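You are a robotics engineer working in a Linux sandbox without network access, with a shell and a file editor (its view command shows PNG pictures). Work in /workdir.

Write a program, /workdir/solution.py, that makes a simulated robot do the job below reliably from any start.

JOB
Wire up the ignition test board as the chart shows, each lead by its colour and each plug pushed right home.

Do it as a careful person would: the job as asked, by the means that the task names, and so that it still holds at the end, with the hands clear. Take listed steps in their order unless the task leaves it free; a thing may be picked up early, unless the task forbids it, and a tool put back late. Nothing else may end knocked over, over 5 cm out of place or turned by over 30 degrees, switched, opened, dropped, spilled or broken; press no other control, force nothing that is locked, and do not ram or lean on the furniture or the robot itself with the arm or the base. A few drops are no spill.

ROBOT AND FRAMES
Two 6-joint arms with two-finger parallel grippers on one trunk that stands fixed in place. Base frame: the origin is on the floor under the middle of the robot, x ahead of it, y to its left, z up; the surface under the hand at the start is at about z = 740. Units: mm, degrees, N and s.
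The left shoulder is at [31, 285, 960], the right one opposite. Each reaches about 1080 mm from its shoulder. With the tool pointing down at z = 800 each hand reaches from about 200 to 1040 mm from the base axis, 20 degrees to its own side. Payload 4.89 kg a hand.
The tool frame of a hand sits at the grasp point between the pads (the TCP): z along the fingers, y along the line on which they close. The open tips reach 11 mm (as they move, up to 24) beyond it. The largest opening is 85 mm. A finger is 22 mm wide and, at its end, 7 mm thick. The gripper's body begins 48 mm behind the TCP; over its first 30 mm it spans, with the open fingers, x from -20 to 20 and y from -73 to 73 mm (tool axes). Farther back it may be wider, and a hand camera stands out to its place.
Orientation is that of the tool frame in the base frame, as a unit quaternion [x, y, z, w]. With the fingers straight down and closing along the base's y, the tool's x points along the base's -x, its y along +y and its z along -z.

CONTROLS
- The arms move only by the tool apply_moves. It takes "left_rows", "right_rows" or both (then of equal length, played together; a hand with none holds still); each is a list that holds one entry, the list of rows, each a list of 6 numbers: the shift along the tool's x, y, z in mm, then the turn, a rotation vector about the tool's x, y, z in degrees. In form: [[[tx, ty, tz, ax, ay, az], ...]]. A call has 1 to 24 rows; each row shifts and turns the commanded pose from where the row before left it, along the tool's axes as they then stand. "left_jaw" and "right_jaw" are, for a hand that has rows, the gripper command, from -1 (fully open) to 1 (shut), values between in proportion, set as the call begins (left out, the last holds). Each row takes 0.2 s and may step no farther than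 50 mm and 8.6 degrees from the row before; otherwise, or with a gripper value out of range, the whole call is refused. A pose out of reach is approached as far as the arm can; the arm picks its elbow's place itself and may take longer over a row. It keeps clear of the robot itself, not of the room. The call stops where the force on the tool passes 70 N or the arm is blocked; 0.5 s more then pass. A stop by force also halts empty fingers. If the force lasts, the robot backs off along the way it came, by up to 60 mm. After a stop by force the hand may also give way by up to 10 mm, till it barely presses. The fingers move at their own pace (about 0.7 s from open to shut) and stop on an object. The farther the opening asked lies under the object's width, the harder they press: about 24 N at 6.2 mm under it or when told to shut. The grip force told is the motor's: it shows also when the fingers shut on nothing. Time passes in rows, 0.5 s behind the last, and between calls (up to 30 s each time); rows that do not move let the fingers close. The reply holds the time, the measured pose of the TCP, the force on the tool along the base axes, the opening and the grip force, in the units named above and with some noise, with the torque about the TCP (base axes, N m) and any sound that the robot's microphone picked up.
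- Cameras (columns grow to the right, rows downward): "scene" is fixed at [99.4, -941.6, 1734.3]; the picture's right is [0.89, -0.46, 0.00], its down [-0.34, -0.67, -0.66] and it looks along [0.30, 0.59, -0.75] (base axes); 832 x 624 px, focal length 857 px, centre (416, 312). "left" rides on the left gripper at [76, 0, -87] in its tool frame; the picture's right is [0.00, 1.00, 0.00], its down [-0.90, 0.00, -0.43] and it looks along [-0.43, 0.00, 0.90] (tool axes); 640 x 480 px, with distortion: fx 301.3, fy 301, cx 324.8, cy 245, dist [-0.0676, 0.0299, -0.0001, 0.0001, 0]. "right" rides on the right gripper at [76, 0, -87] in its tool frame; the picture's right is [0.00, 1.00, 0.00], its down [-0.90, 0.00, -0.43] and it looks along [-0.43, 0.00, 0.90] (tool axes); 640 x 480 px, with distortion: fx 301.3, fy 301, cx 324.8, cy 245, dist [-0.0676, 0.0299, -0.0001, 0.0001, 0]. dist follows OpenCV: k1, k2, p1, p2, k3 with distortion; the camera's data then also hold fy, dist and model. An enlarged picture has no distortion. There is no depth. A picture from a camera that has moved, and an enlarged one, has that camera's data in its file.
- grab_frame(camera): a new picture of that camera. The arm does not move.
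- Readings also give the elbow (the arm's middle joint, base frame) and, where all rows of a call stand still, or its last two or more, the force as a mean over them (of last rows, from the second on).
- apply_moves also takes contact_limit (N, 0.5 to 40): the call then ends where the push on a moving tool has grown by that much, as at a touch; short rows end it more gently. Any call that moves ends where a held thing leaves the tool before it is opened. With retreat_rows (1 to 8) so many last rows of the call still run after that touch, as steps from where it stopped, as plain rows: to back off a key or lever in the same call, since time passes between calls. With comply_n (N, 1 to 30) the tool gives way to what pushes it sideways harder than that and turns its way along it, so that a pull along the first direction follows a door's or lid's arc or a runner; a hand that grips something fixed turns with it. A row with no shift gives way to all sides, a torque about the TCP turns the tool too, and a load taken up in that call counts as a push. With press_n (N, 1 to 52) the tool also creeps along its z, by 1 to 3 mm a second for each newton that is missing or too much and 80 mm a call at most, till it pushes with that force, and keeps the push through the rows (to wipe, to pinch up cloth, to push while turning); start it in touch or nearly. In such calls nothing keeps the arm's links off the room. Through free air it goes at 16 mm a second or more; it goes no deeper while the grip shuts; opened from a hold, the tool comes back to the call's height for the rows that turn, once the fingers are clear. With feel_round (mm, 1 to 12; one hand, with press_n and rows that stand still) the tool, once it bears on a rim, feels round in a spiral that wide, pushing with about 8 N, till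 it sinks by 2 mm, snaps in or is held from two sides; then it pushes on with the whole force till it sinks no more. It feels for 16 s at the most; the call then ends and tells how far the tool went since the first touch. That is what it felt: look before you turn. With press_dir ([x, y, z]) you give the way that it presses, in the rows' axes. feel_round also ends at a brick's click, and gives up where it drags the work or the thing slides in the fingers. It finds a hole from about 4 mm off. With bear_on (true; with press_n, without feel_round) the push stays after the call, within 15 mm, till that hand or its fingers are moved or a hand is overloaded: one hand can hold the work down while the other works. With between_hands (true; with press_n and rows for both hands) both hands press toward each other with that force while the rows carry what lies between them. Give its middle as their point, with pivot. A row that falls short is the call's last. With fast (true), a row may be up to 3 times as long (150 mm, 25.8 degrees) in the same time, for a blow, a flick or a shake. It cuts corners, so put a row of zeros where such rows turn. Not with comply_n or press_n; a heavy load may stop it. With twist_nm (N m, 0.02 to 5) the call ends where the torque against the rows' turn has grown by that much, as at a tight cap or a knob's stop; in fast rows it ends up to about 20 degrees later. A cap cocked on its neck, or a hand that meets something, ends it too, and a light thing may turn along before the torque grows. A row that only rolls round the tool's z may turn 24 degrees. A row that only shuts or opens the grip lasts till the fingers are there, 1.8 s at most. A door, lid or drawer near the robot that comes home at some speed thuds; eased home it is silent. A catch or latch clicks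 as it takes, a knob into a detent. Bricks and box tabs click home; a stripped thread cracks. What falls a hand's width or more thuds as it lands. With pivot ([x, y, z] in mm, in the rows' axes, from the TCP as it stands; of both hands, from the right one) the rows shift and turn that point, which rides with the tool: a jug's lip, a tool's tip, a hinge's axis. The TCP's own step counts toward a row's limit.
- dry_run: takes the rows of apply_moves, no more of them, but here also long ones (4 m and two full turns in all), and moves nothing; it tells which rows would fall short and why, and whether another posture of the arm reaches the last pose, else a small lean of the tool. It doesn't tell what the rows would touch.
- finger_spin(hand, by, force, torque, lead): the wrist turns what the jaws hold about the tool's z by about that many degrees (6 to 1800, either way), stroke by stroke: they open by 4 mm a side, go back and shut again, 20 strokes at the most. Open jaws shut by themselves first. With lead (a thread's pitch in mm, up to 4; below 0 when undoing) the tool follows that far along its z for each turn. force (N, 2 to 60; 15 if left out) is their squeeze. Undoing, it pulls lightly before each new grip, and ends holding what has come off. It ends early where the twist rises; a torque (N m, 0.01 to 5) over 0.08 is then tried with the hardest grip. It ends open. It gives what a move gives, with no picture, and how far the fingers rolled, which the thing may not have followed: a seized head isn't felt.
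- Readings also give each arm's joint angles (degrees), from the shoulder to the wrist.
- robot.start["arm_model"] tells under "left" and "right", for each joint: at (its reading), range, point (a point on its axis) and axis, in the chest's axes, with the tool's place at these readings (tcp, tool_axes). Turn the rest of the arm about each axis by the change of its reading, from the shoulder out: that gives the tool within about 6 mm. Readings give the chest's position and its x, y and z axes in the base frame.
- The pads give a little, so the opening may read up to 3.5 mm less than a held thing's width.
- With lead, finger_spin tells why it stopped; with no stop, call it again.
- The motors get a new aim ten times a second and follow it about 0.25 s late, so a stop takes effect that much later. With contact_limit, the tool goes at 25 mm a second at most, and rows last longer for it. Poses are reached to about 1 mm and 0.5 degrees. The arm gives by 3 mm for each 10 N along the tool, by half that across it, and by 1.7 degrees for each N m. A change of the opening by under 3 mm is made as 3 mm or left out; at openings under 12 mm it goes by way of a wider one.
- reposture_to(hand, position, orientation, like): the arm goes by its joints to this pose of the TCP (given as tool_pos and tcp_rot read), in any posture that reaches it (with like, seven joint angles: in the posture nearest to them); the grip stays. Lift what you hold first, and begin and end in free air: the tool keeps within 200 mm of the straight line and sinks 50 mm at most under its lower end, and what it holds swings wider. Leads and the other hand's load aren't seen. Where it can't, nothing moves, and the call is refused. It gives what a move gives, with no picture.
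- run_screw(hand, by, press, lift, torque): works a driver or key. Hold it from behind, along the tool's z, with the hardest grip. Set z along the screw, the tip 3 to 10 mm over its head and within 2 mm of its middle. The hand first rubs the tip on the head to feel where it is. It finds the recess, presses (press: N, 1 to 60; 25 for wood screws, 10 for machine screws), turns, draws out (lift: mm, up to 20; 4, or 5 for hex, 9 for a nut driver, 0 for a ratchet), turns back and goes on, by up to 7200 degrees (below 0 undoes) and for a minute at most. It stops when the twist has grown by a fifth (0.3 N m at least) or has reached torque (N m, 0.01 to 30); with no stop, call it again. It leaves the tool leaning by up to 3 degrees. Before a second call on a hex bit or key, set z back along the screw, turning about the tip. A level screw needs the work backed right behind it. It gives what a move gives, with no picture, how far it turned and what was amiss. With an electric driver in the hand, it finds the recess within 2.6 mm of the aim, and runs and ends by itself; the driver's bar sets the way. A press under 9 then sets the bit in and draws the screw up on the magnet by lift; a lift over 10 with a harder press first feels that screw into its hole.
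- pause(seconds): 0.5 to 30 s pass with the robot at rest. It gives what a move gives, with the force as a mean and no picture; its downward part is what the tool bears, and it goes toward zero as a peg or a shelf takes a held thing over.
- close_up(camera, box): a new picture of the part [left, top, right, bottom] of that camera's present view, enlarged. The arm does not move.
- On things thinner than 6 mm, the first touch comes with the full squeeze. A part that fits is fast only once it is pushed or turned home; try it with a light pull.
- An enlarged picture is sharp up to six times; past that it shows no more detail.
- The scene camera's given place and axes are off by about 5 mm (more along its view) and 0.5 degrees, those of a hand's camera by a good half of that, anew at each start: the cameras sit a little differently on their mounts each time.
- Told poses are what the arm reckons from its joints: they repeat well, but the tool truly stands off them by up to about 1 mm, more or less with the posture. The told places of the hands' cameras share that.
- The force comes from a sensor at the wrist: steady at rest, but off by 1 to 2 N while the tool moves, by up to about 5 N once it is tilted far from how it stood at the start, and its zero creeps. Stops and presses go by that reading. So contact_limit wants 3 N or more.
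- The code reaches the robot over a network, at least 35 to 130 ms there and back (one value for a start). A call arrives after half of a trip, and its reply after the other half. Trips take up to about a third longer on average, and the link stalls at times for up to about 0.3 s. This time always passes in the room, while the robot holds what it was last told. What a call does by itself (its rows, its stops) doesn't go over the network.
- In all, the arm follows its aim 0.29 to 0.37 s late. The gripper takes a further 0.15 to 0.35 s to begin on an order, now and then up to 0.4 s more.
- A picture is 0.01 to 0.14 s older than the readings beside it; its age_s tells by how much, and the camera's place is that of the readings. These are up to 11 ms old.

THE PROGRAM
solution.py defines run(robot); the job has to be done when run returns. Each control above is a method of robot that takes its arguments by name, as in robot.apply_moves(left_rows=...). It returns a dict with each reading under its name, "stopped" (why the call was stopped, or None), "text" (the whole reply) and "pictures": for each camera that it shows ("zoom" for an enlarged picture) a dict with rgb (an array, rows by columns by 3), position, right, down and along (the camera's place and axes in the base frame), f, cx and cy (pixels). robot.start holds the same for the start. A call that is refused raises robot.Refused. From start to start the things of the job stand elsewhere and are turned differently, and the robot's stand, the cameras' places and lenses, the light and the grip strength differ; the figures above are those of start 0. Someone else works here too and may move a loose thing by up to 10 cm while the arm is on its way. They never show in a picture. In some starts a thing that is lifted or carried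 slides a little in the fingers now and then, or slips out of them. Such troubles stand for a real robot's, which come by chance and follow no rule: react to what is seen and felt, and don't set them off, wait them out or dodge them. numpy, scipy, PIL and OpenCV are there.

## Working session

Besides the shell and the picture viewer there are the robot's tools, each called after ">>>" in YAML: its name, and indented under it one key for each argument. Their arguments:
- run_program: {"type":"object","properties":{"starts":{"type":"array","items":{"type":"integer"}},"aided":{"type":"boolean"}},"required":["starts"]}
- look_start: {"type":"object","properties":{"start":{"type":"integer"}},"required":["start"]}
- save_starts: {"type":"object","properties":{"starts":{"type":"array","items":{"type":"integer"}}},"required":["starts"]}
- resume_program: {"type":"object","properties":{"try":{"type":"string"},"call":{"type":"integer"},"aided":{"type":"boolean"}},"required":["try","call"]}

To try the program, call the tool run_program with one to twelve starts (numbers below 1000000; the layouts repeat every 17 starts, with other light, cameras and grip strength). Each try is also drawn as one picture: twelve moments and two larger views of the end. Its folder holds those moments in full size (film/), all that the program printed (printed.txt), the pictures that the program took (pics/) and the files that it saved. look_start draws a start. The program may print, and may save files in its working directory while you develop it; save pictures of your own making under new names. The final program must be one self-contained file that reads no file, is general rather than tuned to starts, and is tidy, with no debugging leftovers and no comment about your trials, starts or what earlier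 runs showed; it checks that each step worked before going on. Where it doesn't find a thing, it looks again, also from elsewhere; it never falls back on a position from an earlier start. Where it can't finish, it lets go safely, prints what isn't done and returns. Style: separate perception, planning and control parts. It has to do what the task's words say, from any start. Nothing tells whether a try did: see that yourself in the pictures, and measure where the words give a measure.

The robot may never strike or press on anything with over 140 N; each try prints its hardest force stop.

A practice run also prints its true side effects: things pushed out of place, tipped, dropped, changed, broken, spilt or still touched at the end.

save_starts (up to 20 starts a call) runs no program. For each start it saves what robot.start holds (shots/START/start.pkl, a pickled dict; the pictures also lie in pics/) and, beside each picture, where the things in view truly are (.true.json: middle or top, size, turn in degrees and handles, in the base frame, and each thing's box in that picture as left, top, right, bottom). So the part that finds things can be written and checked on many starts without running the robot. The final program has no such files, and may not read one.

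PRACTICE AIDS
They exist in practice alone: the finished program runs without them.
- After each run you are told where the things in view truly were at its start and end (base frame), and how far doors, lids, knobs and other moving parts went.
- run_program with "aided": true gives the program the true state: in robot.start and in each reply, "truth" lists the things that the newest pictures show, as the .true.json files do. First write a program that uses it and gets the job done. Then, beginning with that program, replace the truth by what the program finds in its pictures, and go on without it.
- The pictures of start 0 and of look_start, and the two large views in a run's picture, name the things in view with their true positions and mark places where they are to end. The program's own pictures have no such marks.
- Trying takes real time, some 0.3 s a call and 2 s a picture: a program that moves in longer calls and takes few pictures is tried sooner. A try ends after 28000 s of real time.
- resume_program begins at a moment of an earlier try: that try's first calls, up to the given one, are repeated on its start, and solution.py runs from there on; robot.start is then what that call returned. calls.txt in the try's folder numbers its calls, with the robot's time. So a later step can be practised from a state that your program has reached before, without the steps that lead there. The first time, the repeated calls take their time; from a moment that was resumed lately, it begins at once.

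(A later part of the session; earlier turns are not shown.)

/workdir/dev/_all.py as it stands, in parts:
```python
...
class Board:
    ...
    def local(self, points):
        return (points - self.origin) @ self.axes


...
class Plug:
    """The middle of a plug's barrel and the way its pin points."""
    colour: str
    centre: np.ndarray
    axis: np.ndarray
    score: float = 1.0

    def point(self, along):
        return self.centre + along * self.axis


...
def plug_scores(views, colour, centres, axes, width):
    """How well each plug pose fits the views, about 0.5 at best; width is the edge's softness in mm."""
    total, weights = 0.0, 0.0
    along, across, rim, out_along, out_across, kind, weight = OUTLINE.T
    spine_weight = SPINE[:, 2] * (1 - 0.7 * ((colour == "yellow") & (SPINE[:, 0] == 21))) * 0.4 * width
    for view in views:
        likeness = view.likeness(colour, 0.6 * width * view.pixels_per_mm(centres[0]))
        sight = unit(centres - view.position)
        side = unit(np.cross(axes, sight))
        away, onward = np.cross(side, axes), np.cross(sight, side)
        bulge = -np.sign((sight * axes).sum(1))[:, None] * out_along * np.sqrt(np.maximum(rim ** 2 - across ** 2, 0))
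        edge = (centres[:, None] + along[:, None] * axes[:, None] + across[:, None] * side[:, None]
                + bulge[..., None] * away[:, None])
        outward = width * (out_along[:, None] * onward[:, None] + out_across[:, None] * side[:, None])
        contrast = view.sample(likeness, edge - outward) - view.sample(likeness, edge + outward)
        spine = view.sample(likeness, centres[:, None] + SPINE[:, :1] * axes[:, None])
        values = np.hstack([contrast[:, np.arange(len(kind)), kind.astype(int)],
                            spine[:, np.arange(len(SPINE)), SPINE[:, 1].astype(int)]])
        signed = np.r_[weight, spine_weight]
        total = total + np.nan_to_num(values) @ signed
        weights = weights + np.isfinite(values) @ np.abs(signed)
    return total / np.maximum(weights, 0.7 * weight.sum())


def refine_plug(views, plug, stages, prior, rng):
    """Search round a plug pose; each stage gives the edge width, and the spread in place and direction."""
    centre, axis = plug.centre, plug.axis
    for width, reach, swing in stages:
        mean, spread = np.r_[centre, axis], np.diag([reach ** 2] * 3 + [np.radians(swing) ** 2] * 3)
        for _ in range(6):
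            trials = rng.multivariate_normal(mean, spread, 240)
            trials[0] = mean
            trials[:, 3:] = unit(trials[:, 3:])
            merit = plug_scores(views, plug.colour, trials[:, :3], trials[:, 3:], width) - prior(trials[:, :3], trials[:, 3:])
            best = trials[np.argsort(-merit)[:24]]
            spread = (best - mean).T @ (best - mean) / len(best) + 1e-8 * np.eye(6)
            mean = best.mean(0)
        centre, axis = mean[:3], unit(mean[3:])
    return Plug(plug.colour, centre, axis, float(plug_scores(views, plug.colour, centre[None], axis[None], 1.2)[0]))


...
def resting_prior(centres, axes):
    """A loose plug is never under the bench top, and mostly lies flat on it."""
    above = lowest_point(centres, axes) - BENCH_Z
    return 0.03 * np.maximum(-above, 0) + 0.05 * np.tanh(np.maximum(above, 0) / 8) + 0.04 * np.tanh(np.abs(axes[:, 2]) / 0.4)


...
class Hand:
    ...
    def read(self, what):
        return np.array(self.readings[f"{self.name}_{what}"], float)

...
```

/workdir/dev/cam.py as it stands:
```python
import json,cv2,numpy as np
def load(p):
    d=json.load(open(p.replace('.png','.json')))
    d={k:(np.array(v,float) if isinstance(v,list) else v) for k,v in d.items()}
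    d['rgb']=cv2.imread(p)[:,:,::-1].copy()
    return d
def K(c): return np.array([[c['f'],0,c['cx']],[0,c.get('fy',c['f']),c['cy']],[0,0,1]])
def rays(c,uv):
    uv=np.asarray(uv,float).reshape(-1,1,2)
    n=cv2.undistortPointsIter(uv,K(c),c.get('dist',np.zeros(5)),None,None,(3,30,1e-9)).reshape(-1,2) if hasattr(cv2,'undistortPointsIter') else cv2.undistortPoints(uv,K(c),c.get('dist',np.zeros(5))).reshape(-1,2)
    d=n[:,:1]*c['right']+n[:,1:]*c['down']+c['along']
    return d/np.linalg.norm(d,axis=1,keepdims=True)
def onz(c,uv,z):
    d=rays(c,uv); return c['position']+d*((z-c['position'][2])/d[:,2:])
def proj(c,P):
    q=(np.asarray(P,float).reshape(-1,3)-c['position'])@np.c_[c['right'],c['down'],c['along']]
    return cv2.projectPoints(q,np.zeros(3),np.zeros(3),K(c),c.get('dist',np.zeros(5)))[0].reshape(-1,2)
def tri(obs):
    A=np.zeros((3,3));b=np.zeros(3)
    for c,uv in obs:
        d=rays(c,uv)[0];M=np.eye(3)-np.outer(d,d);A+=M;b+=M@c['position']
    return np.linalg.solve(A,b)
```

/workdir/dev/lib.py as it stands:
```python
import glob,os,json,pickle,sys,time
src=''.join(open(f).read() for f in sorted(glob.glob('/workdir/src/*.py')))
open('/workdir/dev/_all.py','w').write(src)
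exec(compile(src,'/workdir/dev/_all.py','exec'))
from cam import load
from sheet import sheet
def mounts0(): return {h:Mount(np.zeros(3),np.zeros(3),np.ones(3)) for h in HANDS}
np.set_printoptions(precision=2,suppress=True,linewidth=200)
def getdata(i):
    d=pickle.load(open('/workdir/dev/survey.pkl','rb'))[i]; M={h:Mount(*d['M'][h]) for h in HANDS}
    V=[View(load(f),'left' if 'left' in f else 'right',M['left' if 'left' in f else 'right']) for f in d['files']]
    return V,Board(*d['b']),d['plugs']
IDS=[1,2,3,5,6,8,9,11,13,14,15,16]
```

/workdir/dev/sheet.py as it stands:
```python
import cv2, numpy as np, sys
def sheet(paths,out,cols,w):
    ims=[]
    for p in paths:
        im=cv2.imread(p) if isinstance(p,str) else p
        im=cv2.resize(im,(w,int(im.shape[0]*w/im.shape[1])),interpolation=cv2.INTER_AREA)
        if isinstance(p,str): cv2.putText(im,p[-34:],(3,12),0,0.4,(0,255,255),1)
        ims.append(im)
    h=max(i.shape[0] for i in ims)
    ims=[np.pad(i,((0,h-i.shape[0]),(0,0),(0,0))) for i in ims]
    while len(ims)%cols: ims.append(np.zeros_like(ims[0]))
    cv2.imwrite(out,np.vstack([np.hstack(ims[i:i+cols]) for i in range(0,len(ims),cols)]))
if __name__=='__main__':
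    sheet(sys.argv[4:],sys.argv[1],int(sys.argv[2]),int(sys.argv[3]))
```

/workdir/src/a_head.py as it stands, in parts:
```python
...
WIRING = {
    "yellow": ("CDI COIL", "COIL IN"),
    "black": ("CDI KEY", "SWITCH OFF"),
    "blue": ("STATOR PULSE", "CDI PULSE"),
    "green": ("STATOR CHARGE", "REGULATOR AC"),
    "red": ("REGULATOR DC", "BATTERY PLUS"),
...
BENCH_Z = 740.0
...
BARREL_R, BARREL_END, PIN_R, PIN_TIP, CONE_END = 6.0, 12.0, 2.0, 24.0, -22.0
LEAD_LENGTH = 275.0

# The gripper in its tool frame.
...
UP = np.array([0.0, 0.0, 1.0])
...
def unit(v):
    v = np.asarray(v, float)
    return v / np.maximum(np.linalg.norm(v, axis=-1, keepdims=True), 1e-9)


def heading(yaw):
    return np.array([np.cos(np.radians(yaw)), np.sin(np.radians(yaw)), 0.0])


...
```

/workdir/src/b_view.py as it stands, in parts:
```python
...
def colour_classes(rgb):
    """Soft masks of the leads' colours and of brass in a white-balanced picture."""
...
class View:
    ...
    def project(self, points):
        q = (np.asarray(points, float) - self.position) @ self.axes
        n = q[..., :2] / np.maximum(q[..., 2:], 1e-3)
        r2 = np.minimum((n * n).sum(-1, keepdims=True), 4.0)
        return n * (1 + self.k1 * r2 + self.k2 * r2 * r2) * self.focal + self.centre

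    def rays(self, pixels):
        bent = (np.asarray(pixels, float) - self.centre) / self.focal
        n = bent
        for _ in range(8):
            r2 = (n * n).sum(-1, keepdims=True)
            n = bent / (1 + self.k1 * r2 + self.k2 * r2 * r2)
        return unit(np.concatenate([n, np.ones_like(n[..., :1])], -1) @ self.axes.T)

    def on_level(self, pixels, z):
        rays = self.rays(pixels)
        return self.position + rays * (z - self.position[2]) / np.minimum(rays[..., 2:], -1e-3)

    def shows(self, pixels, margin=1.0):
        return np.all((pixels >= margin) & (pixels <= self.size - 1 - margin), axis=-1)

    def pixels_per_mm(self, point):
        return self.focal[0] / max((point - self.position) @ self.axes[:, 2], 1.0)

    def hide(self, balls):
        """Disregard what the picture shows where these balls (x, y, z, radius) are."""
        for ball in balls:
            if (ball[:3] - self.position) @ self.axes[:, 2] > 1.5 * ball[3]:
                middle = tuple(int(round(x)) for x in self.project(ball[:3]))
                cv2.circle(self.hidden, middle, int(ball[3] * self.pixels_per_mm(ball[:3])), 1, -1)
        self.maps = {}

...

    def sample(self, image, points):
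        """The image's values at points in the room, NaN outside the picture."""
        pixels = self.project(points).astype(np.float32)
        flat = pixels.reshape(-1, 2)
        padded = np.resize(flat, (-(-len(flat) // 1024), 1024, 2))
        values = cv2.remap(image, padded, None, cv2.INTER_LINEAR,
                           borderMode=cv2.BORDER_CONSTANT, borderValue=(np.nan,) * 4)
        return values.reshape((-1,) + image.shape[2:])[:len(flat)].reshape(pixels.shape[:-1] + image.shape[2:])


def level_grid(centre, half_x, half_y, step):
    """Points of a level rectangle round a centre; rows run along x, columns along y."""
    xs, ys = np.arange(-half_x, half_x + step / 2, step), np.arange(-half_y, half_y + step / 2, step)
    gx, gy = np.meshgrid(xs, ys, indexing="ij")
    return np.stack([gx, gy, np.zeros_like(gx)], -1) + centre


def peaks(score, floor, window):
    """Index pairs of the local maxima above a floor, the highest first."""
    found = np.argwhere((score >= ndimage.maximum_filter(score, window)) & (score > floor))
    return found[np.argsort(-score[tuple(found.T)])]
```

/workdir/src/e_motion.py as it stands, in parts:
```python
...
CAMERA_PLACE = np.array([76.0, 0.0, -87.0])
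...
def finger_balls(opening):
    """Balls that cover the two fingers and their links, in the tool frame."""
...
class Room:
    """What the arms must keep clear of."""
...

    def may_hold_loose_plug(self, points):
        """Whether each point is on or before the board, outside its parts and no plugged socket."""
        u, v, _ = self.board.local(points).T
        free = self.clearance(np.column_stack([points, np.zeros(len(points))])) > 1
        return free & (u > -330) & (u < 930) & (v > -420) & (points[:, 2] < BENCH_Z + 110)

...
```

```bash
cd /workdir && python - <<'E'
import re
p='src/a_head.py'; s=open(p).read()
s=s.replace('''LEAD_LENGTH = 275.0
''','''WIRE_R, WIRE_LENGTH = 1.6, 275.0
HOME_DEPTH = 11.0   # how far the pin's tip is under the socket's face when the plug is home
''')
open(p,'w').write(s)

p='src/b_view.py'; s=open(p).read()
old=s[s.index("    def hide(self, balls):"):s.index("    def sample(self, image, points):")]
new='''    def offset_to(self, point, pixel):
        """The shift of the camera that would make the point appear at that pixel."""
        ray, sight = self.rays(pixel), point - self.position
        return sight - (sight @ ray) * ray

    def hide(self, balls):
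        """Disregard what the picture shows where these balls (x, y, z, radius) are."""
        for ball in balls:
            if (ball[:3] - self.position) @ self.axes[:, 2] > 1.5 * ball[3]:
                middle = tuple(int(round(x)) for x in self.project(ball[:3]))
                cv2.circle(self.hidden, middle, int(ball[3] * self.pixels_per_mm(ball[:3])), 1, -1)
        self.maps = {}

    def likeness(self, colour, blur, place):
        """For each pixel, how much it looks like that lead, and how much like a brass pin (0 to 1).

        The blur is in mm at the distance of the place."""
        level = max(round(4 * np.log2(blur * self.pixels_per_mm(place))), -4)
        if not self.maps:
            self.maps["sharp"] = colour_classes(self.rgb / self.mount.white)
        if (colour, level) not in self.maps:
            sharp = self.maps["sharp"]
            pair = np.dstack([sharp[colour], sharp["brass"]]).astype(np.float32)
            pair = cv2.GaussianBlur(pair, (0, 0), 2 ** (min(level, 20) / 4))
            pair[self.hidden > 0] = np.nan
            self.maps[colour, level] = pair
        return self.maps[colour, level]

    def patches(self, colour, size):
        """How much each pixel stands out as the middle of a patch or line of that colour and width."""
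        if (colour, "patches", size) not in self.maps:
            place = self.on_level(self.size * [0.5, 0.35], BENCH_Z)
            inner, outer = (self.likeness(colour, share * size, place)[..., 0] for share in (0.25, 0.9))
            self.maps[colour, "patches", size] = inner - outer
        return self.maps[colour, "patches", size]

'''
s=s.replace(old,new)
s+='''def known_mean(values, least=1):
    """The mean over the first axis of what isn't NaN, as if at least so many were known."""
    values = np.array(values)
    return np.nan_to_num(values).sum(0) / np.maximum(np.isfinite(values).sum(0), least)


'''
open(p,'w').write(s)
E
cat > src/d_leads.py <<'E'
# ======================================================================================
# Perception: plugs and wires
# ======================================================================================

PLUG_SEEN = 0.24   # the least score of a real plug
WIRE_STEP = 5.0


@dataclass(frozen=True)
class Plug:
    """The middle of a plug's barrel and the way its pin points."""
    colour: str
    centre: np.ndarray
    axis: np.ndarray
    score: float = 1.0

    def point(self, along):
        return self.centre + along * self.axis

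    @property
    def tilt(self):
        """How far the pin points under the level."""
        return float(np.degrees(np.arcsin(np.clip(-self.axis[2], -1, 1))))

    def into_frame(self, origin, axes):
        return replace(self, centre=(self.centre - origin) @ axes, axis=self.axis @ axes)

    def out_of_frame(self, origin, axes):
        return replace(self, centre=origin + axes @ self.centre, axis=axes @ self.axis)


@dataclass
class Lead:
    """A lead's loose plugs, and for each the points of the wire that leaves it."""
    colour: str
    plugs: list
    wires: list

    @property
    def balls(self):
        rows = [np.r_[plug.point(along), radius] for plug in self.plugs for along, radius in
                ((-17, 3.5), (-8, BARREL_R), (0, BARREL_R), (8, BARREL_R), (16, PIN_R), (22, PIN_R))]
        return np.array(rows + [np.r_[point, WIRE_R] for wire in self.wires for point in wire]).reshape(-1, 4)


def seated_plug(colour, socket, proud=0.0):
    return Plug(colour, socket + (PIN_TIP - HOME_DEPTH + proud) * UP, -UP)


# A plug's outline.  Each row: place along the axis, place across it, the radius of the rim it lies on
# (0 on a side), the outward direction along and across, the class (0 lead, 1 brass) and a weight.
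OUTLINE = np.array([(along, side * across, rim, out_along, side * out_across, kind, weight) for side in (-1, 1)
                    for along, across, rim, out_along, out_across, kind, weight in
                    [(t, BARREL_R, 0, 0, 1, 0, 1.0) for t in (-10, -6, -2, 2, 6, 10)]
                    + [(BARREL_END, w, BARREL_R, 1, 0, 0, 1.2) for w in (3.4, 4.6)]
                    + [(-BARREL_END, 5.0, BARREL_R, -1, 0, 0, 0.7), (-16, 3.4, 0, 0, 1, 0, 0.6), (-20, 2.6, 0, 0, 1, 0, 0.6)]
                    + [(t, PIN_R, 0, 0, 1, 1, 1.2) for t in (15.5, 18, 20, 22)]
                    + [(PIN_TIP, 0.5, 0, 1, 0, 1, 0.8)]])
# Points on the axis.  Each row: place along it, the class, and the weight for or against that class.
SPINE = np.array([(-8, 0, 1), (0, 0, 1), (8, 0, 1), (-17, 0, 1), (-25, 0, 0.7), (18, 1, 1), (21.5, 1, 1),
                  (21, 0, -1), (28, 0, -1), (31, 0, -1)], float)


def plug_scores(views, colour, centres, axes, width, pin_shows=True):
    """How well each plug pose fits the views, about 0.5 at best; width is the edge's softness in mm."""
    outline, spine = (rows if pin_shows else rows[rows[:, 0] <= BARREL_END] for rows in (OUTLINE, SPINE))
    along, across, rim, out_along, out_across, kind, weight = outline.T
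    brass_is_lead = (colour == "yellow") & (spine[:, 0] == 21)
    signed = np.r_[weight, spine[:, 2] * (1 - 0.7 * brass_is_lead) * 0.4 * width]
    total, weights = np.zeros(len(centres)), np.zeros(len(centres))
    for view in views:
        if not view.shows(view.project(centres[0]), -60):
            continue
        likeness = view.likeness(colour, 0.6 * width, centres[0])
        sight = unit(centres - view.position)
        side = unit(np.cross(axes, sight))
        away, onward = np.cross(side, axes), np.cross(sight, side)
        bulge = -np.sign((sight * axes).sum(1))[:, None] * out_along * np.sqrt(np.maximum(rim ** 2 - across ** 2, 0))
        edge = (centres[:, None] + along[:, None] * axes[:, None] + across[:, None] * side[:, None]
                + bulge[..., None] * away[:, None])
        outward = width * (out_along[:, None] * onward[:, None] + out_across[:, None] * side[:, None])
        contrast = view.sample(likeness, edge - outward) - view.sample(likeness, edge + outward)
        middle = view.sample(likeness, centres[:, None] + spine[:, :1] * axes[:, None])
        values = np.hstack([contrast[:, np.arange(len(kind)), kind.astype(int)],
                            middle[:, np.arange(len(spine)), spine[:, 1].astype(int)]])
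        total += np.nan_to_num(values) @ signed
        weights += np.isfinite(values) @ np.abs(signed)
    return total / np.maximum(weights, 0.7 * weight.sum())


def best_plug(views, colour, centres, axes, width, prior):
    """The best of all pairings of a centre with an axis."""
    centres, axes = np.repeat(centres, len(axes), 0), np.tile(axes, (len(centres), 1))
    merit = plug_scores(views, colour, centres, axes, width) - prior(centres, axes)
    best = np.argmax(merit)
    return Plug(colour, centres[best], axes[best], float(merit[best]))


def refine_plug(views, plug, stages, prior):
    """Search round a plug pose; each stage gives the edge width, and the spread in place and direction."""
    rng = np.random.default_rng(0)
    mean = np.r_[plug.centre, plug.axis]
    for width, reach, swing in stages:
        spread = np.diag([reach ** 2] * 3 + [np.radians(swing) ** 2] * 3)
        for _ in range(6):
            trials = rng.multivariate_normal(mean, spread, 200)
            trials[0] = mean
            centres, axes = trials[:, :3], unit(trials[:, 3:])
            merit = plug_scores(views, plug.colour, centres, axes, width) - prior(centres, axes)
            best = np.hstack([centres, axes])[np.argsort(-merit)[:20]]
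            spread = (best - mean).T @ (best - mean) / len(best) + 1e-8 * np.eye(6)
            mean = best.mean(0)
    centre, axis = mean[:3], unit(mean[3:])
    return Plug(plug.colour, centre, axis, float(plug_scores(views, plug.colour, centre[None], axis[None], 1.2)[0]))


def lowest_point(centres, axes):
    rim = centres[..., 2] - BARREL_END * np.abs(axes[..., 2]) - BARREL_R * np.sqrt(1 - np.minimum(axes[..., 2] ** 2, 1))
    return np.minimum(rim, centres[..., 2] + (PIN_TIP - 1.5) * axes[..., 2] - 1.5)


def resting_prior(centres, axes):
    """A loose plug is never under the bench top, and mostly lies flat on it."""
    above = lowest_point(centres, axes) - BENCH_Z
    return 0.03 * np.maximum(-above, 0) + 0.04 * np.tanh(np.maximum(above, 0) / 8) + 0.03 * np.tanh(np.abs(axes[:, 2]) / 0.4)


def barrel_spots(views, colour, room):
    """Places where the views agree on a patch of the colour as big as a barrel, the clearest first."""
    heights = BENCH_Z + np.arange(BARREL_R, 110, 2.0)
    spots = []
    for view in views:
        for pixel in peaks(np.nan_to_num(view.patches(colour, 2 * BARREL_R)), 0.18, 13)[:25, ::-1]:
            places = view.on_level(np.tile(pixel, (len(heights), 1)), heights[:, None])
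            clarity = known_mean([v.sample(v.patches(colour, 2 * BARREL_R), places) for v in views], min(len(views), 1.5))
            clarity = (clarity - 0.03 * np.tanh((heights - heights[0]) / 8)) * room.may_hold_loose_plug(places)
            spots.append((clarity.max(), places[np.argmax(clarity)]))
    kept = []
    for clarity, place in sorted(spots, key=lambda spot: -spot[0]):
        if clarity > 0.12 and all(np.linalg.norm(place - k) > 14 for k in kept):
            kept.append(place)
    return kept[:7]


def find_plugs(views, colour, room):
    """The loose plugs of a colour in the views, the surest first."""
    directions = np.array([np.cos(tilt) * heading(yaw) - np.sin(tilt) * UP
                           for tilt in np.radians([0, 25, 55]) for yaw in range(0, 360, 15)])
    seeds = [best_plug(views, colour, level_grid(spot, 3, 3, 3).reshape(-1, 3), directions, 2.4,
                       lambda centres, axes: 0.5 * resting_prior(centres, axes))
             for spot in barrel_spots(views, colour, room)]
    fits = [refine_plug(views, replace(seed, axis=seed.axis * [way, way, 1]), [(2.0, 2.5, 9), (1.2, 1.2, 5)], resting_prior)
            for seed in sorted(seeds, key=lambda p: -p.score)[:4] if seed.score > 0.17 for way in (1, -1)]
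    plugs = []
    for plug in sorted(fits, key=lambda p: -p.score):
        if (plug.score > PLUG_SEEN and room.may_hold_loose_plug(plug.centre[None])[0]
                and all(np.linalg.norm(plug.centre - p.centre) > 20 for p in plugs)):
            plugs.append(plug)
    return plugs


def track_plug(view, plug, reach, swing):
    """Where a close view from above shows a loose plug that may have slid or swung a little."""
    def prior(centres, axes):
        return (0.01 * np.abs(centres[:, 2] - plug.centre[2]) + 0.3 * np.abs(axes[:, 2] - plug.axis[2])
                + 0.002 * np.linalg.norm(centres - plug.centre, axis=1))

    axes = Rotation.from_euler("z", np.linspace(-swing, swing, 11), degrees=True).apply(plug.axis)
    rough = best_plug([view], plug.colour, level_grid(plug.centre, reach, reach, 2).reshape(-1, 3), axes, 2.0, prior)
    return refine_plug([view], rough, [(1.4, 1.2, 5), (0.7, 0.5, 2)], prior)


def fit_held_plug(views, plug, closing, reach, swing):
    """Where the views show a plug that may have slid or turned between pads that close along closing."""
    def prior(centres, axes):
        shift = centres - plug.centre
        return (0.008 * (shift @ closing) ** 2 + 10 * (axes @ closing) ** 2
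                + 0.003 * np.linalg.norm(shift, axis=1) + 0.05 * np.linalg.norm(axes - plug.axis, axis=1))

    plane = np.array([plug.axis, np.cross(closing, plug.axis), closing])
    centres = plug.centre + level_grid(np.zeros(3), reach, reach, 1.0).reshape(-1, 3) @ plane
    axes = Rotation.from_rotvec(np.outer(np.arange(-swing, swing + 1, 4), closing), degrees=True).apply(plug.axis)
    rough = best_plug(views, plug.colour, centres, axes, 1.4, prior)
    return refine_plug(views, rough, [(1.0, 0.8, 3), (0.5, 0.4, 1.5)], prior)


def standing_height(views, colour, socket):
    """How far a plug stands proud of its socket, or None if none of that colour is seen in it."""
    heights = np.arange(-2, HOME_DEPTH + 1, 0.25)
    offsets = level_grid(np.zeros(3), 1.5, 1.5, 0.75).reshape(-1, 3)
    centres = (seated_plug(colour, socket).centre + heights[:, None, None] * UP + offsets).reshape(-1, 3)
    scores = plug_scores(views, colour, centres, np.tile(-UP, (len(centres), 1)), 0.8, pin_shows=False)
    scores = (scores.reshape(len(heights), -1) - 0.03 * (offsets ** 2).sum(1)).max(1)
    return float(heights[np.argmax(scores)]) if scores.max() > PLUG_SEEN else None


def trace_wire(views, plug, length):
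    """Points of the wire from a plug onwards, as far as the views bear it out (a beam search)."""
    ring = np.arange(10) * np.pi / 5
    bends = np.vstack([[0, 0]] + [size * np.column_stack([np.cos(ring), np.sin(ring)]) for size in (0.1, 0.26)])
    starts = level_grid(plug.point(CONE_END), 1, 1, 1).reshape(-1, 1, 3)
    paths, ways, gains = starts, np.tile(-plug.axis, (len(starts), 1)), np.zeros((len(starts), 1))
    merit = np.zeros(len(starts))
    for _ in range(int(length / WIRE_STEP)):
        side = unit(np.cross(ways, [0.02, 0.01, 1]))
        turned = unit(ways[:, None] + bends[:, :1] * side[:, None] + bends[:, 1:] * np.cross(side, ways)[:, None])
        points = paths[:, -1:] + WIRE_STEP * turned
        points[..., 2] = np.maximum(points[..., 2], BENCH_Z + WIRE_R)
        turned = unit(points - paths[:, -1:])
        gain = known_mean([np.minimum(v.sample(v.patches(plug.colour, 2 * WIRE_R), points), 0.3) for v in views],
                          min(len(views), 1.5))
        total = (merit[:, None] + gain - 0.9 * ((turned - ways[:, None]) ** 2).sum(2)
                 - 0.015 * np.tanh((points[..., 2] - BENCH_Z - WIRE_R) / 5)).ravel()
        order = np.argsort(-total)[:1500]
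        cells = np.round(np.hstack([points.reshape(-1, 3) / [1.2, 1.2, 2], turned.reshape(-1, 3) / 0.15])[order])
        keep = order[np.sort(np.unique(cells, axis=0, return_index=True)[1])[:200]]
        parent = keep // len(bends)
        paths = np.concatenate([paths[parent], points.reshape(-1, 1, 3)[keep]], 1)
        gains = np.hstack([gains[parent], gain.reshape(-1, 1)[keep]])
        ways, merit = turned.reshape(-1, 3)[keep], total[keep]
    return paths[0, :np.argmax(np.cumsum(gains[0] - 0.07)) + 1]


def find_lead(views, colour, room):
    """The lead as far as it is loose.  A plug counts only if a wire of its colour leaves it."""
    wanted = len(room.empty_sockets(colour))
    lead = Lead(colour, [], [])
    for plug in find_plugs(views, colour, room):
        if len(lead.plugs) < wanted:
            wire = trace_wire(views, plug, 150 if wanted == 2 else 200)
            if len(wire) * WIRE_STEP > 45 or plug.score > 1.6 * PLUG_SEEN:
                lead.plugs.append(plug)
                lead.wires.append(wire)
    return lead


E
python - <<'E'
p='/workdir/src/e_motion.py'; s=open(p).read()
s=s.replace('''    def may_hold_loose_plug(self, points):''','''    def empty_sockets(self, colour):
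        return [name for name in WIRING[colour] if name not in self.plugged]

    def may_hold_loose_plug(self, points):''').replace("(v > -420)","(v > -330)")
open(p,'w').write(s)
E
cat > dev/t_plug.py <<'E'
from lib import *
tops=[]
for i in IDS:
    V,b,plugs=getdata(i); room=Room(); room.board=b; t=time.time(); line=''
    for v in V:
        ax=v.told_axes@np.array([[0,1,0],[-.903,0,-.43],[-.43,0,.903]]); p=v.told_position-ax@CAMERA_PLACE
        B=finger_balls(85); v.hide(np.c_[B[:,:3]@ax.T+p,B[:,3]+3])
    g=level_grid(b.origin+b.axes@[300,-140,-42],140,500,1)
    im=np.nan_to_num(np.where(g[...,1:2]>b.origin[1]-300,V[7].sample(V[7].rgb,g),V[11].sample(V[11].rgb,g))).astype(np.uint8)[...,::-1].copy()
    for col in WIRING:
        vs=V[5:8]+V[9:12]
        L=find_lead(vs,col,room)
        line+=f' {col[:3]}'
        for p,w in zip(L.plugs,L.wires):
            e=min([(np.linalg.norm(p.centre-c),c,a) for k,c,a in plugs if k==col],key=lambda t:t[0])
            d=p.centre-e[1]
            line+=f' {p.score:.2f}'+(f'({d@e[2]:.1f},{d[2]:.1f},{np.degrees(np.arccos(min(1,p.axis@e[2]))):.0f}|{len(w)},{w[:,2].max()-740:.0f})' if e[0]<8 else f' FALSE{p.centre.round()}')
            cv2.polylines(im,[(w-g[0,0])[:,1::-1].round().astype(np.int32)+[0,4]],False,(255,255,255),1)
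    print(i,round(time.time()-t,1),line); tops.append(im[::-1,::-1])
sheet(tops,'s1.png',2,900)
E
cd dev && python t_plug.py
```

```text
1 7.4  yel 0.54 FALSE[396. 383. 753.] 0.48(0.2,0.5,2|31,7) bla 0.52(-2.0,2.0,8|31,5) 0.46(-0.8,0.5,2|27,6) blu 0.53(-1.2,0.0,0|31,6) 0.48(0.5,1.1,4|31,6) gre 0.51(-0.1,0.0,2|31,6) 0.34(0.3,0.3,3|31,6) red 0.51(1.1,0.0,2|31,6) 0.48(0.3,0.4,1|31,7)
2 7.0  yel 0.46(1.2,1.4,9|31,10) 0.45(1.3,0.1,1|31,6) bla 0.49(-1.3,1.0,4|31,5) 0.38(-2.9,1.8,10|31,4) blu 0.54(-1.1,1.1,1|31,7) 0.53(0.9,0.5,1|31,6) gre 0.67(0.9,0.6,1|31,6) 0.56(0.5,-0.0,1|31,6) red 0.63(-2.2,3.8,0|31,10) 0.51(-0.1,0.0,1|31,76)
3 7.2  yel 0.42(1.4,1.2,6|31,9) 0.37 FALSE[417. 306. 758.] bla 0.52(-1.7,2.2,9|31,5) 0.48(0.1,0.9,1|31,7) blu 0.57(-1.0,2.9,8|31,6) 0.51(-0.6,0.1,1|31,6) gre 0.52(-3.0,1.5,2|31,7) 0.51(-0.6,0.0,1|31,6) red 0.66 FALSE[ 235. -296.  753.] 0.51(-0.9,0.0,0|31,6)
5 7.2  yel 0.48(-0.4,0.9,4|31,6) 0.45(1.3,0.7,4|31,8) bla 0.56(-1.0,0.0,2|31,6) 0.50(-1.7,1.2,2|31,21) blu 0.60(-0.7,0.3,1|31,7) 0.56(-4.3,5.8,1|31,11) gre 0.66(-0.2,0.3,1|31,6) 0.55(0.1,0.2,1|31,6) red 0.64(-0.7,0.8,1|31,7) 0.56(0.7,0.0,1|31,6)
6 7.1  yel 0.56(-0.1,0.1,1|31,6) 0.50(1.1,0.8,3|31,7) bla 0.54(1.4,0.2,1|31,6) 0.47(-0.9,0.1,0|31,6) blu 0.60(0.0,0.0,0|29,6) 0.57(4.4,1.2,65|31,9) gre 0.57(1.0,0.2,1|31,95) 0.54(0.4,1.5,2|31,8) red 0.61(0.2,0.1,0|31,6) 0.57(-1.5,3.3,3|31,8)
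8 7.0  yel 0.53(-4.2,6.0,1|31,12) 0.51(-0.1,0.8,4|31,8) bla 0.54(0.6,0.1,1|31,6) 0.46(-1.7,0.1,2|31,6) blu 0.57(0.6,0.7,2|31,6) 0.56(-1.1,0.1,2|31,6) gre 0.52(-1.5,0.7,3|31,8) 0.51(0.7,0.7,3|31,5) red 0.59(-1.3,0.3,1|31,6) 0.53(0.6,0.1,1|31,6)
9 7.3  yel 0.48(-0.3,1.1,4|31,5) 0.45(2.0,0.6,1|31,6) bla 0.55(-0.5,0.1,0|31,6) 0.54(-0.6,3.8,7|31,7) blu 0.62(0.8,2.2,1|31,9) 0.61(-0.8,0.4,2|31,6) gre 0.55(-0.0,1.7,4|31,6) 0.39(1.4,0.1,1|31,7) red 0.52(1.2,0.0,0|29,24) 0.39(-0.4,1.5,7|25,5)
11 7.3  yel 0.51(1.4,0.5,2|31,7) 0.47(-2.3,2.3,3|31,7) bla 0.56(0.0,0.6,1|31,7) 0.52(-0.9,0.6,2|31,8) blu 0.62(-0.9,0.0,1|31,6) 0.60(0.9,1.5,3|31,9) gre 0.61(-0.1,0.0,1|31,6) 0.53(-0.5,0.2,0|31,6) red 0.60(0.3,0.3,1|31,6) 0.57(0.4,0.1,0|31,6)
13 7.1  yel 0.54(2.0,1.0,3|31,8) 0.49(1.2,0.0,0|31,94) bla 0.50(0.8,0.6,2|31,7) 0.49(-1.2,0.0,1|31,6) blu 0.60(1.0,1.1,4|31,6) 0.46(0.5,-2.4,15|31,6) gre 0.50(0.3,0.2,1|31,6) 0.49(-0.6,0.1,2|31,6) red 0.64(-2.2,2.5,5|31,6) 0.55(0.6,1.3,6|31,10)
14 7.2  yel 0.48(1.2,0.1,1|31,6) 0.45(2.2,0.6,3|31,8) bla 0.51(-0.1,0.9,3|31,6) 0.38(-1.4,0.1,0|31,6) blu 0.59(-0.2,-0.0,0|31,6) 0.53(-3.0,4.4,1|31,10) gre 0.56(-0.6,0.0,1|31,6) 0.55(-1.7,3.2,2|31,10) red 0.59(1.0,0.4,1|31,7) 0.51(-0.5,0.3,1|31,6)
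15 7.2  yel 0.47(0.5,0.2,2|31,7) 0.43(-0.6,1.4,4|31,6) bla 0.51(-0.6,0.0,1|31,6) 0.43(-0.7,0.2,1|31,117) blu 0.58(0.6,0.0,1|31,6) 0.57(-0.3,0.8,3|31,6) gre 0.64(0.9,0.1,1|31,6) 0.55(0.2,0.0,1|31,6) red 0.62(-0.5,0.7,2|31,6) 0.60(-0.7,1.0,1|31,7)
16 7.3  yel 0.42(-1.6,0.3,2|31,6) 0.41(1.8,0.1,1|31,6) bla 0.46(2.9,0.5,3|31,8) 0.44(-0.9,0.0,0|31,6) blu 0.55(0.7,4.1,2|31,11) 0.48(0.5,0.0,0|31,6) gre 0.48(1.3,0.0,1|31,6) 0.44(0.2,0.9,2|31,7) red 0.55(0.8,0.0,0|31,6) 0.54(-0.3,0.3,2|31,6)
```

```bash
cd /workdir && cat >> src/d_leads.py <<'E'
def lies_under(views, lead, cover):
    """Whether the lead's colour breaks off more than the cover's where the two overlap."""
    def showing(shown, met):
        lines = [np.vstack([plug.point(BARREL_END - 3), wire]) for plug, wire in zip(shown.plugs, shown.wires)]
        points = np.vstack([np.linspace(line[:-1], line[1:], 5, endpoint=False, axis=1).reshape(-1, 3) for line in lines])
        balls = met.balls
        near = (np.linalg.norm(points[:, None, :2] - balls[:, :2], axis=2) - balls[:, 3]).min(1) < 3
        if near.all() or not near.any():
            return np.nan
        round_about = points[:, None] + level_grid(np.zeros(3), 0.7, 0.7, 0.7).reshape(-1, 3)
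        values = known_mean([v.sample(v.likeness(shown.colour, 0.4, points[0]), round_about)[..., 0].max(1) for v in views])
        return values[near].min() / max(np.median(values[~near]), 0.05)

    if not (lead.plugs and cover.plugs):
        return False
    mine, theirs = showing(lead, cover), showing(cover, lead)
    print(lead.colour, cover.colour, round(mine,2), round(theirs,2)) if np.isfinite(mine+theirs) and lead.colour<cover.colour else None
    return bool(mine < min(theirs, 0.75))


E
cat > dev/t_cross.py <<'E'
from lib import *
crops=[]
for i in IDS:
    V,b,plugs=getdata(i); room=Room(); room.board=b
    for v in V:
        ax=v.told_axes@np.array([[0,1,0],[-.903,0,-.43],[-.43,0,.903]]); p=v.told_position-ax@CAMERA_PLACE
        B=finger_balls(85); v.hide(np.c_[B[:,:3]@ax.T+p,B[:,3]+3])
    vs=V[5:8]+V[9:12]
    L=[find_lead(vs,col,room) for col in WIRING]
    print('--',i)
    for a in L:
        for c in L:
            if a.colour<c.colour:
                lies_under(vs,a,c)
                A,C=a.balls,c.balls
                d=np.linalg.norm(A[:,None,:2]-C[:,:2],axis=2)-A[:,3:]-C[:,3]
                if d.min()<0.5:
                    P=A[np.unravel_index(d.argmin(),d.shape)[0],:3]; g=level_grid(P,30,45,.25)
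                    v=V[7] if b.local(P)[0]<300 else V[11]
                    im=np.nan_to_num(v.sample(v.rgb,g)).astype(np.uint8)[::-1,::-1,::-1].copy()
                    cv2.putText(im,f'{i} {a.colour} {c.colour}',(3,14),0,0.5,(255,255,255),1); crops.append(im)
sheet(crops,'s1.png',5,360)
E
cd dev && python t_cross.py
```

```text
-- 1
black yellow 0.73 0.01
black blue 0.76 0.8
-- 2
black blue 0.96 0.42
-- 3
-- 5
black yellow 0.2 0.21
green red 0.98 0.0
-- 6
blue yellow 0.0 0.0
-- 8
-- 9
green red 0.86 0.41
-- 11
-- 13
black blue 1.03 0.63
blue yellow 0.97 0.49
-- 14
black blue 0.84 1.0
-- 15
-- 16
black yellow 0.39 0.18
```

View /workdir/dev/s1.png

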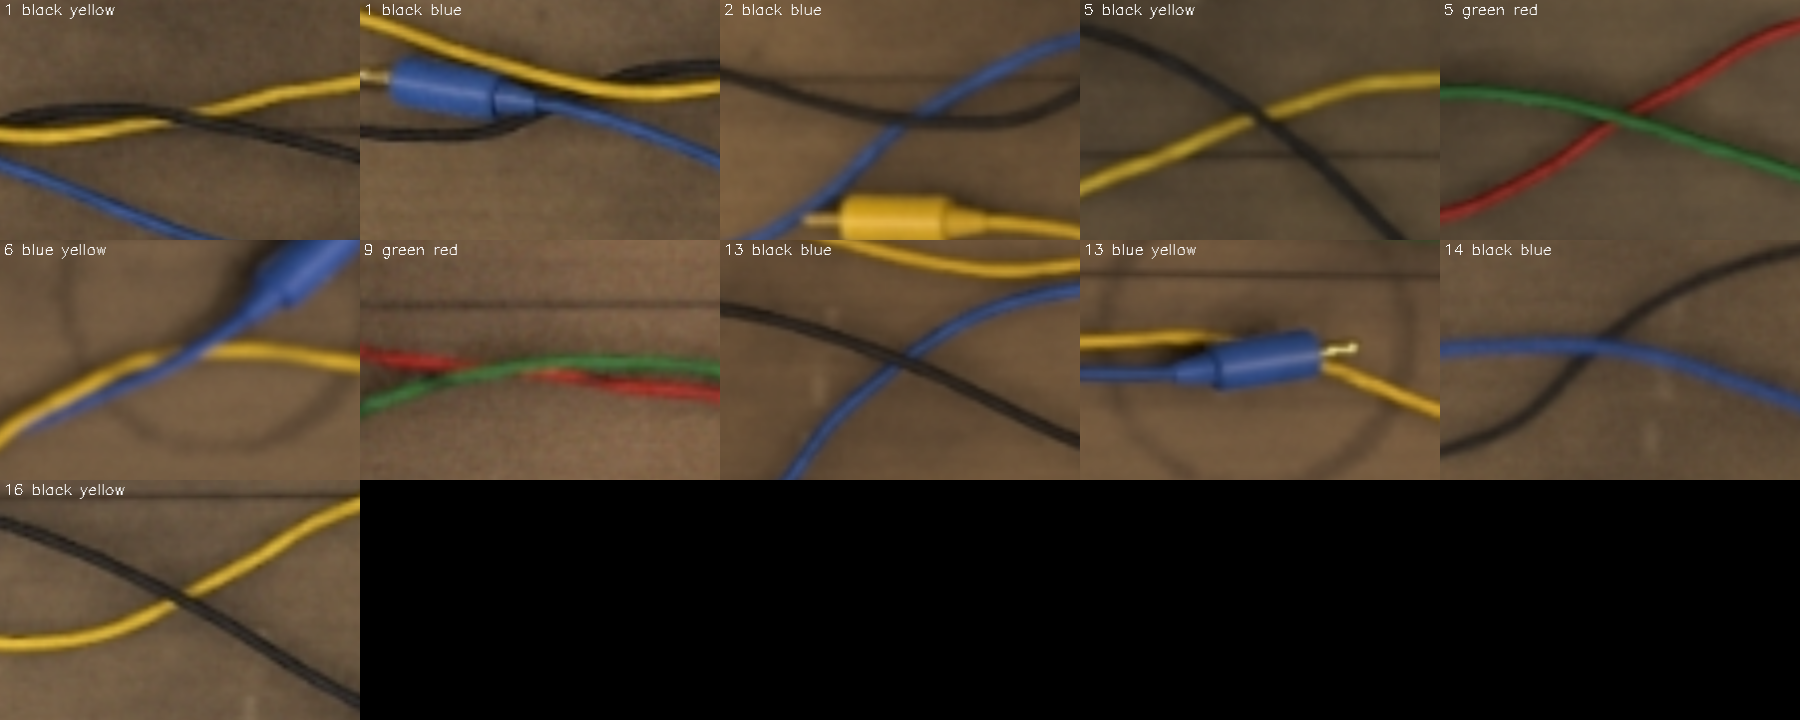

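```bash
cd /workdir && python - <<'E'
p='src/d_leads.py'; s=open(p).read()
s=s[:s.index("def find_lead(")]
s+='''def find_lead(views, colour, room):
    """The lead's loose ends.  A doubtful plug counts only if a wire of its colour leaves it."""
    wanted = len(room.empty_sockets(colour))
    ends = []
    for plug in find_plugs(views, colour, room):
        if len(ends) < wanted:
            wire = trace_wire(views, plug, 150 if wanted == 2 else 200)
            if len(wire) * WIRE_STEP > 45 or plug.score > 1.6 * PLUG_SEEN:
                ends.append(End(plug, wire))
    return ends


def is_covered(views, end, others):
    """Whether the wire of this end takes on another lead's colour where the two cross."""
    def shade(view, wire):
        values = view.sample(view.rgb, wire)
        values = values[np.isfinite(values[:, 0])]
        return np.median(values, axis=0) if len(values) > 3 else np.full(3, np.nan)

    if len(end.wire) < 4:
        return False
    points = np.linspace(end.wire[:-1], end.wire[1:], 5, endpoint=False, axis=1).reshape(-1, 3)
    leeway = np.outer([-1, -0.5, 0, 0.5, 1], [1, 1, 0])[:, None] * unit(np.cross(np.gradient(points, axis=0), UP))
    for cover in others:
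        gaps = np.linalg.norm(points[:, None] - cover.balls[:, :3], axis=2) - cover.balls[:, 3]
        near = gaps.min(1) < 6
        changes = []
        for view in views if near.any() else []:
            own = shade(view, end.wire)
            towards = shade(view, cover.wire) - own
            change = (view.sample(view.rgb, (points + leeway)[:, near]) - own) @ towards / (towards @ towards + 1)
            if np.isfinite(change).all():
                changes.append(change.min(0).max())
        if changes and np.median(changes) > 0.6:
            return True
    return False


'''
old=s[s.index("@dataclass\nclass Lead:"):s.index("def seated_plug")]
new='''@dataclass(frozen=True)
class End:
    """A loose end of a lead: its plug, points of the wire from there on, and whether another lead lies on it."""
    plug: Plug
    wire: np.ndarray
    covered: bool = False

    @property
    def balls(self):
        plug = [np.r_[self.plug.point(along), radius] for along, radius in
                ((-17, 3.5), (-8, BARREL_R), (0, BARREL_R), (8, BARREL_R), (16, PIN_R), (22, PIN_R))]
        return np.vstack([plug, np.column_stack([self.wire, np.full(len(self.wire), WIRE_R)])])


'''
s=s.replace(old,new)
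open(p,'w').write(s)
E
cat > dev/t_cross.py <<'E'
from lib import *
for i in IDS:
    V,b,plugs=getdata(i); room=Room(); room.board=b
    for v in V:
        ax=v.told_axes@np.array([[0,1,0],[-.903,0,-.43],[-.43,0,.903]]); p=v.told_position-ax@CAMERA_PLACE
        B=finger_balls(85); v.hide(np.c_[B[:,:3]@ax.T+p,B[:,3]+3])
    vs=V[5:8]+V[9:12]
    L=[e for col in WIRING for e in find_lead(vs,col,room)]
    print('--',i,{(e.plug.colour,int(b.local(e.plug.centre)[0]),o.plug.colour) for e in L for o in L if o.plug.colour!=e.plug.colour and is_covered(vs,e,[o])})
E
cd dev && python t_cross.py
```

```text
-- 1 {('yellow', 218, 'black')}
-- 2 {('blue', 174, 'black'), ('blue', -121, 'black')}
-- 3 set()
-- 5 {('red', 629, 'green'), ('red', 331, 'green'), ('yellow', 251, 'black')}
-- 6 {('yellow', 350, 'blue'), ('blue', 287, 'yellow')}
-- 8 set()
-- 9 set()
-- 11 set()
-- 13 {('yellow', 353, 'blue'), ('blue', 265, 'black')}
-- 14 set()
-- 15 set()
-- 16 {('yellow', -33, 'black')}
```

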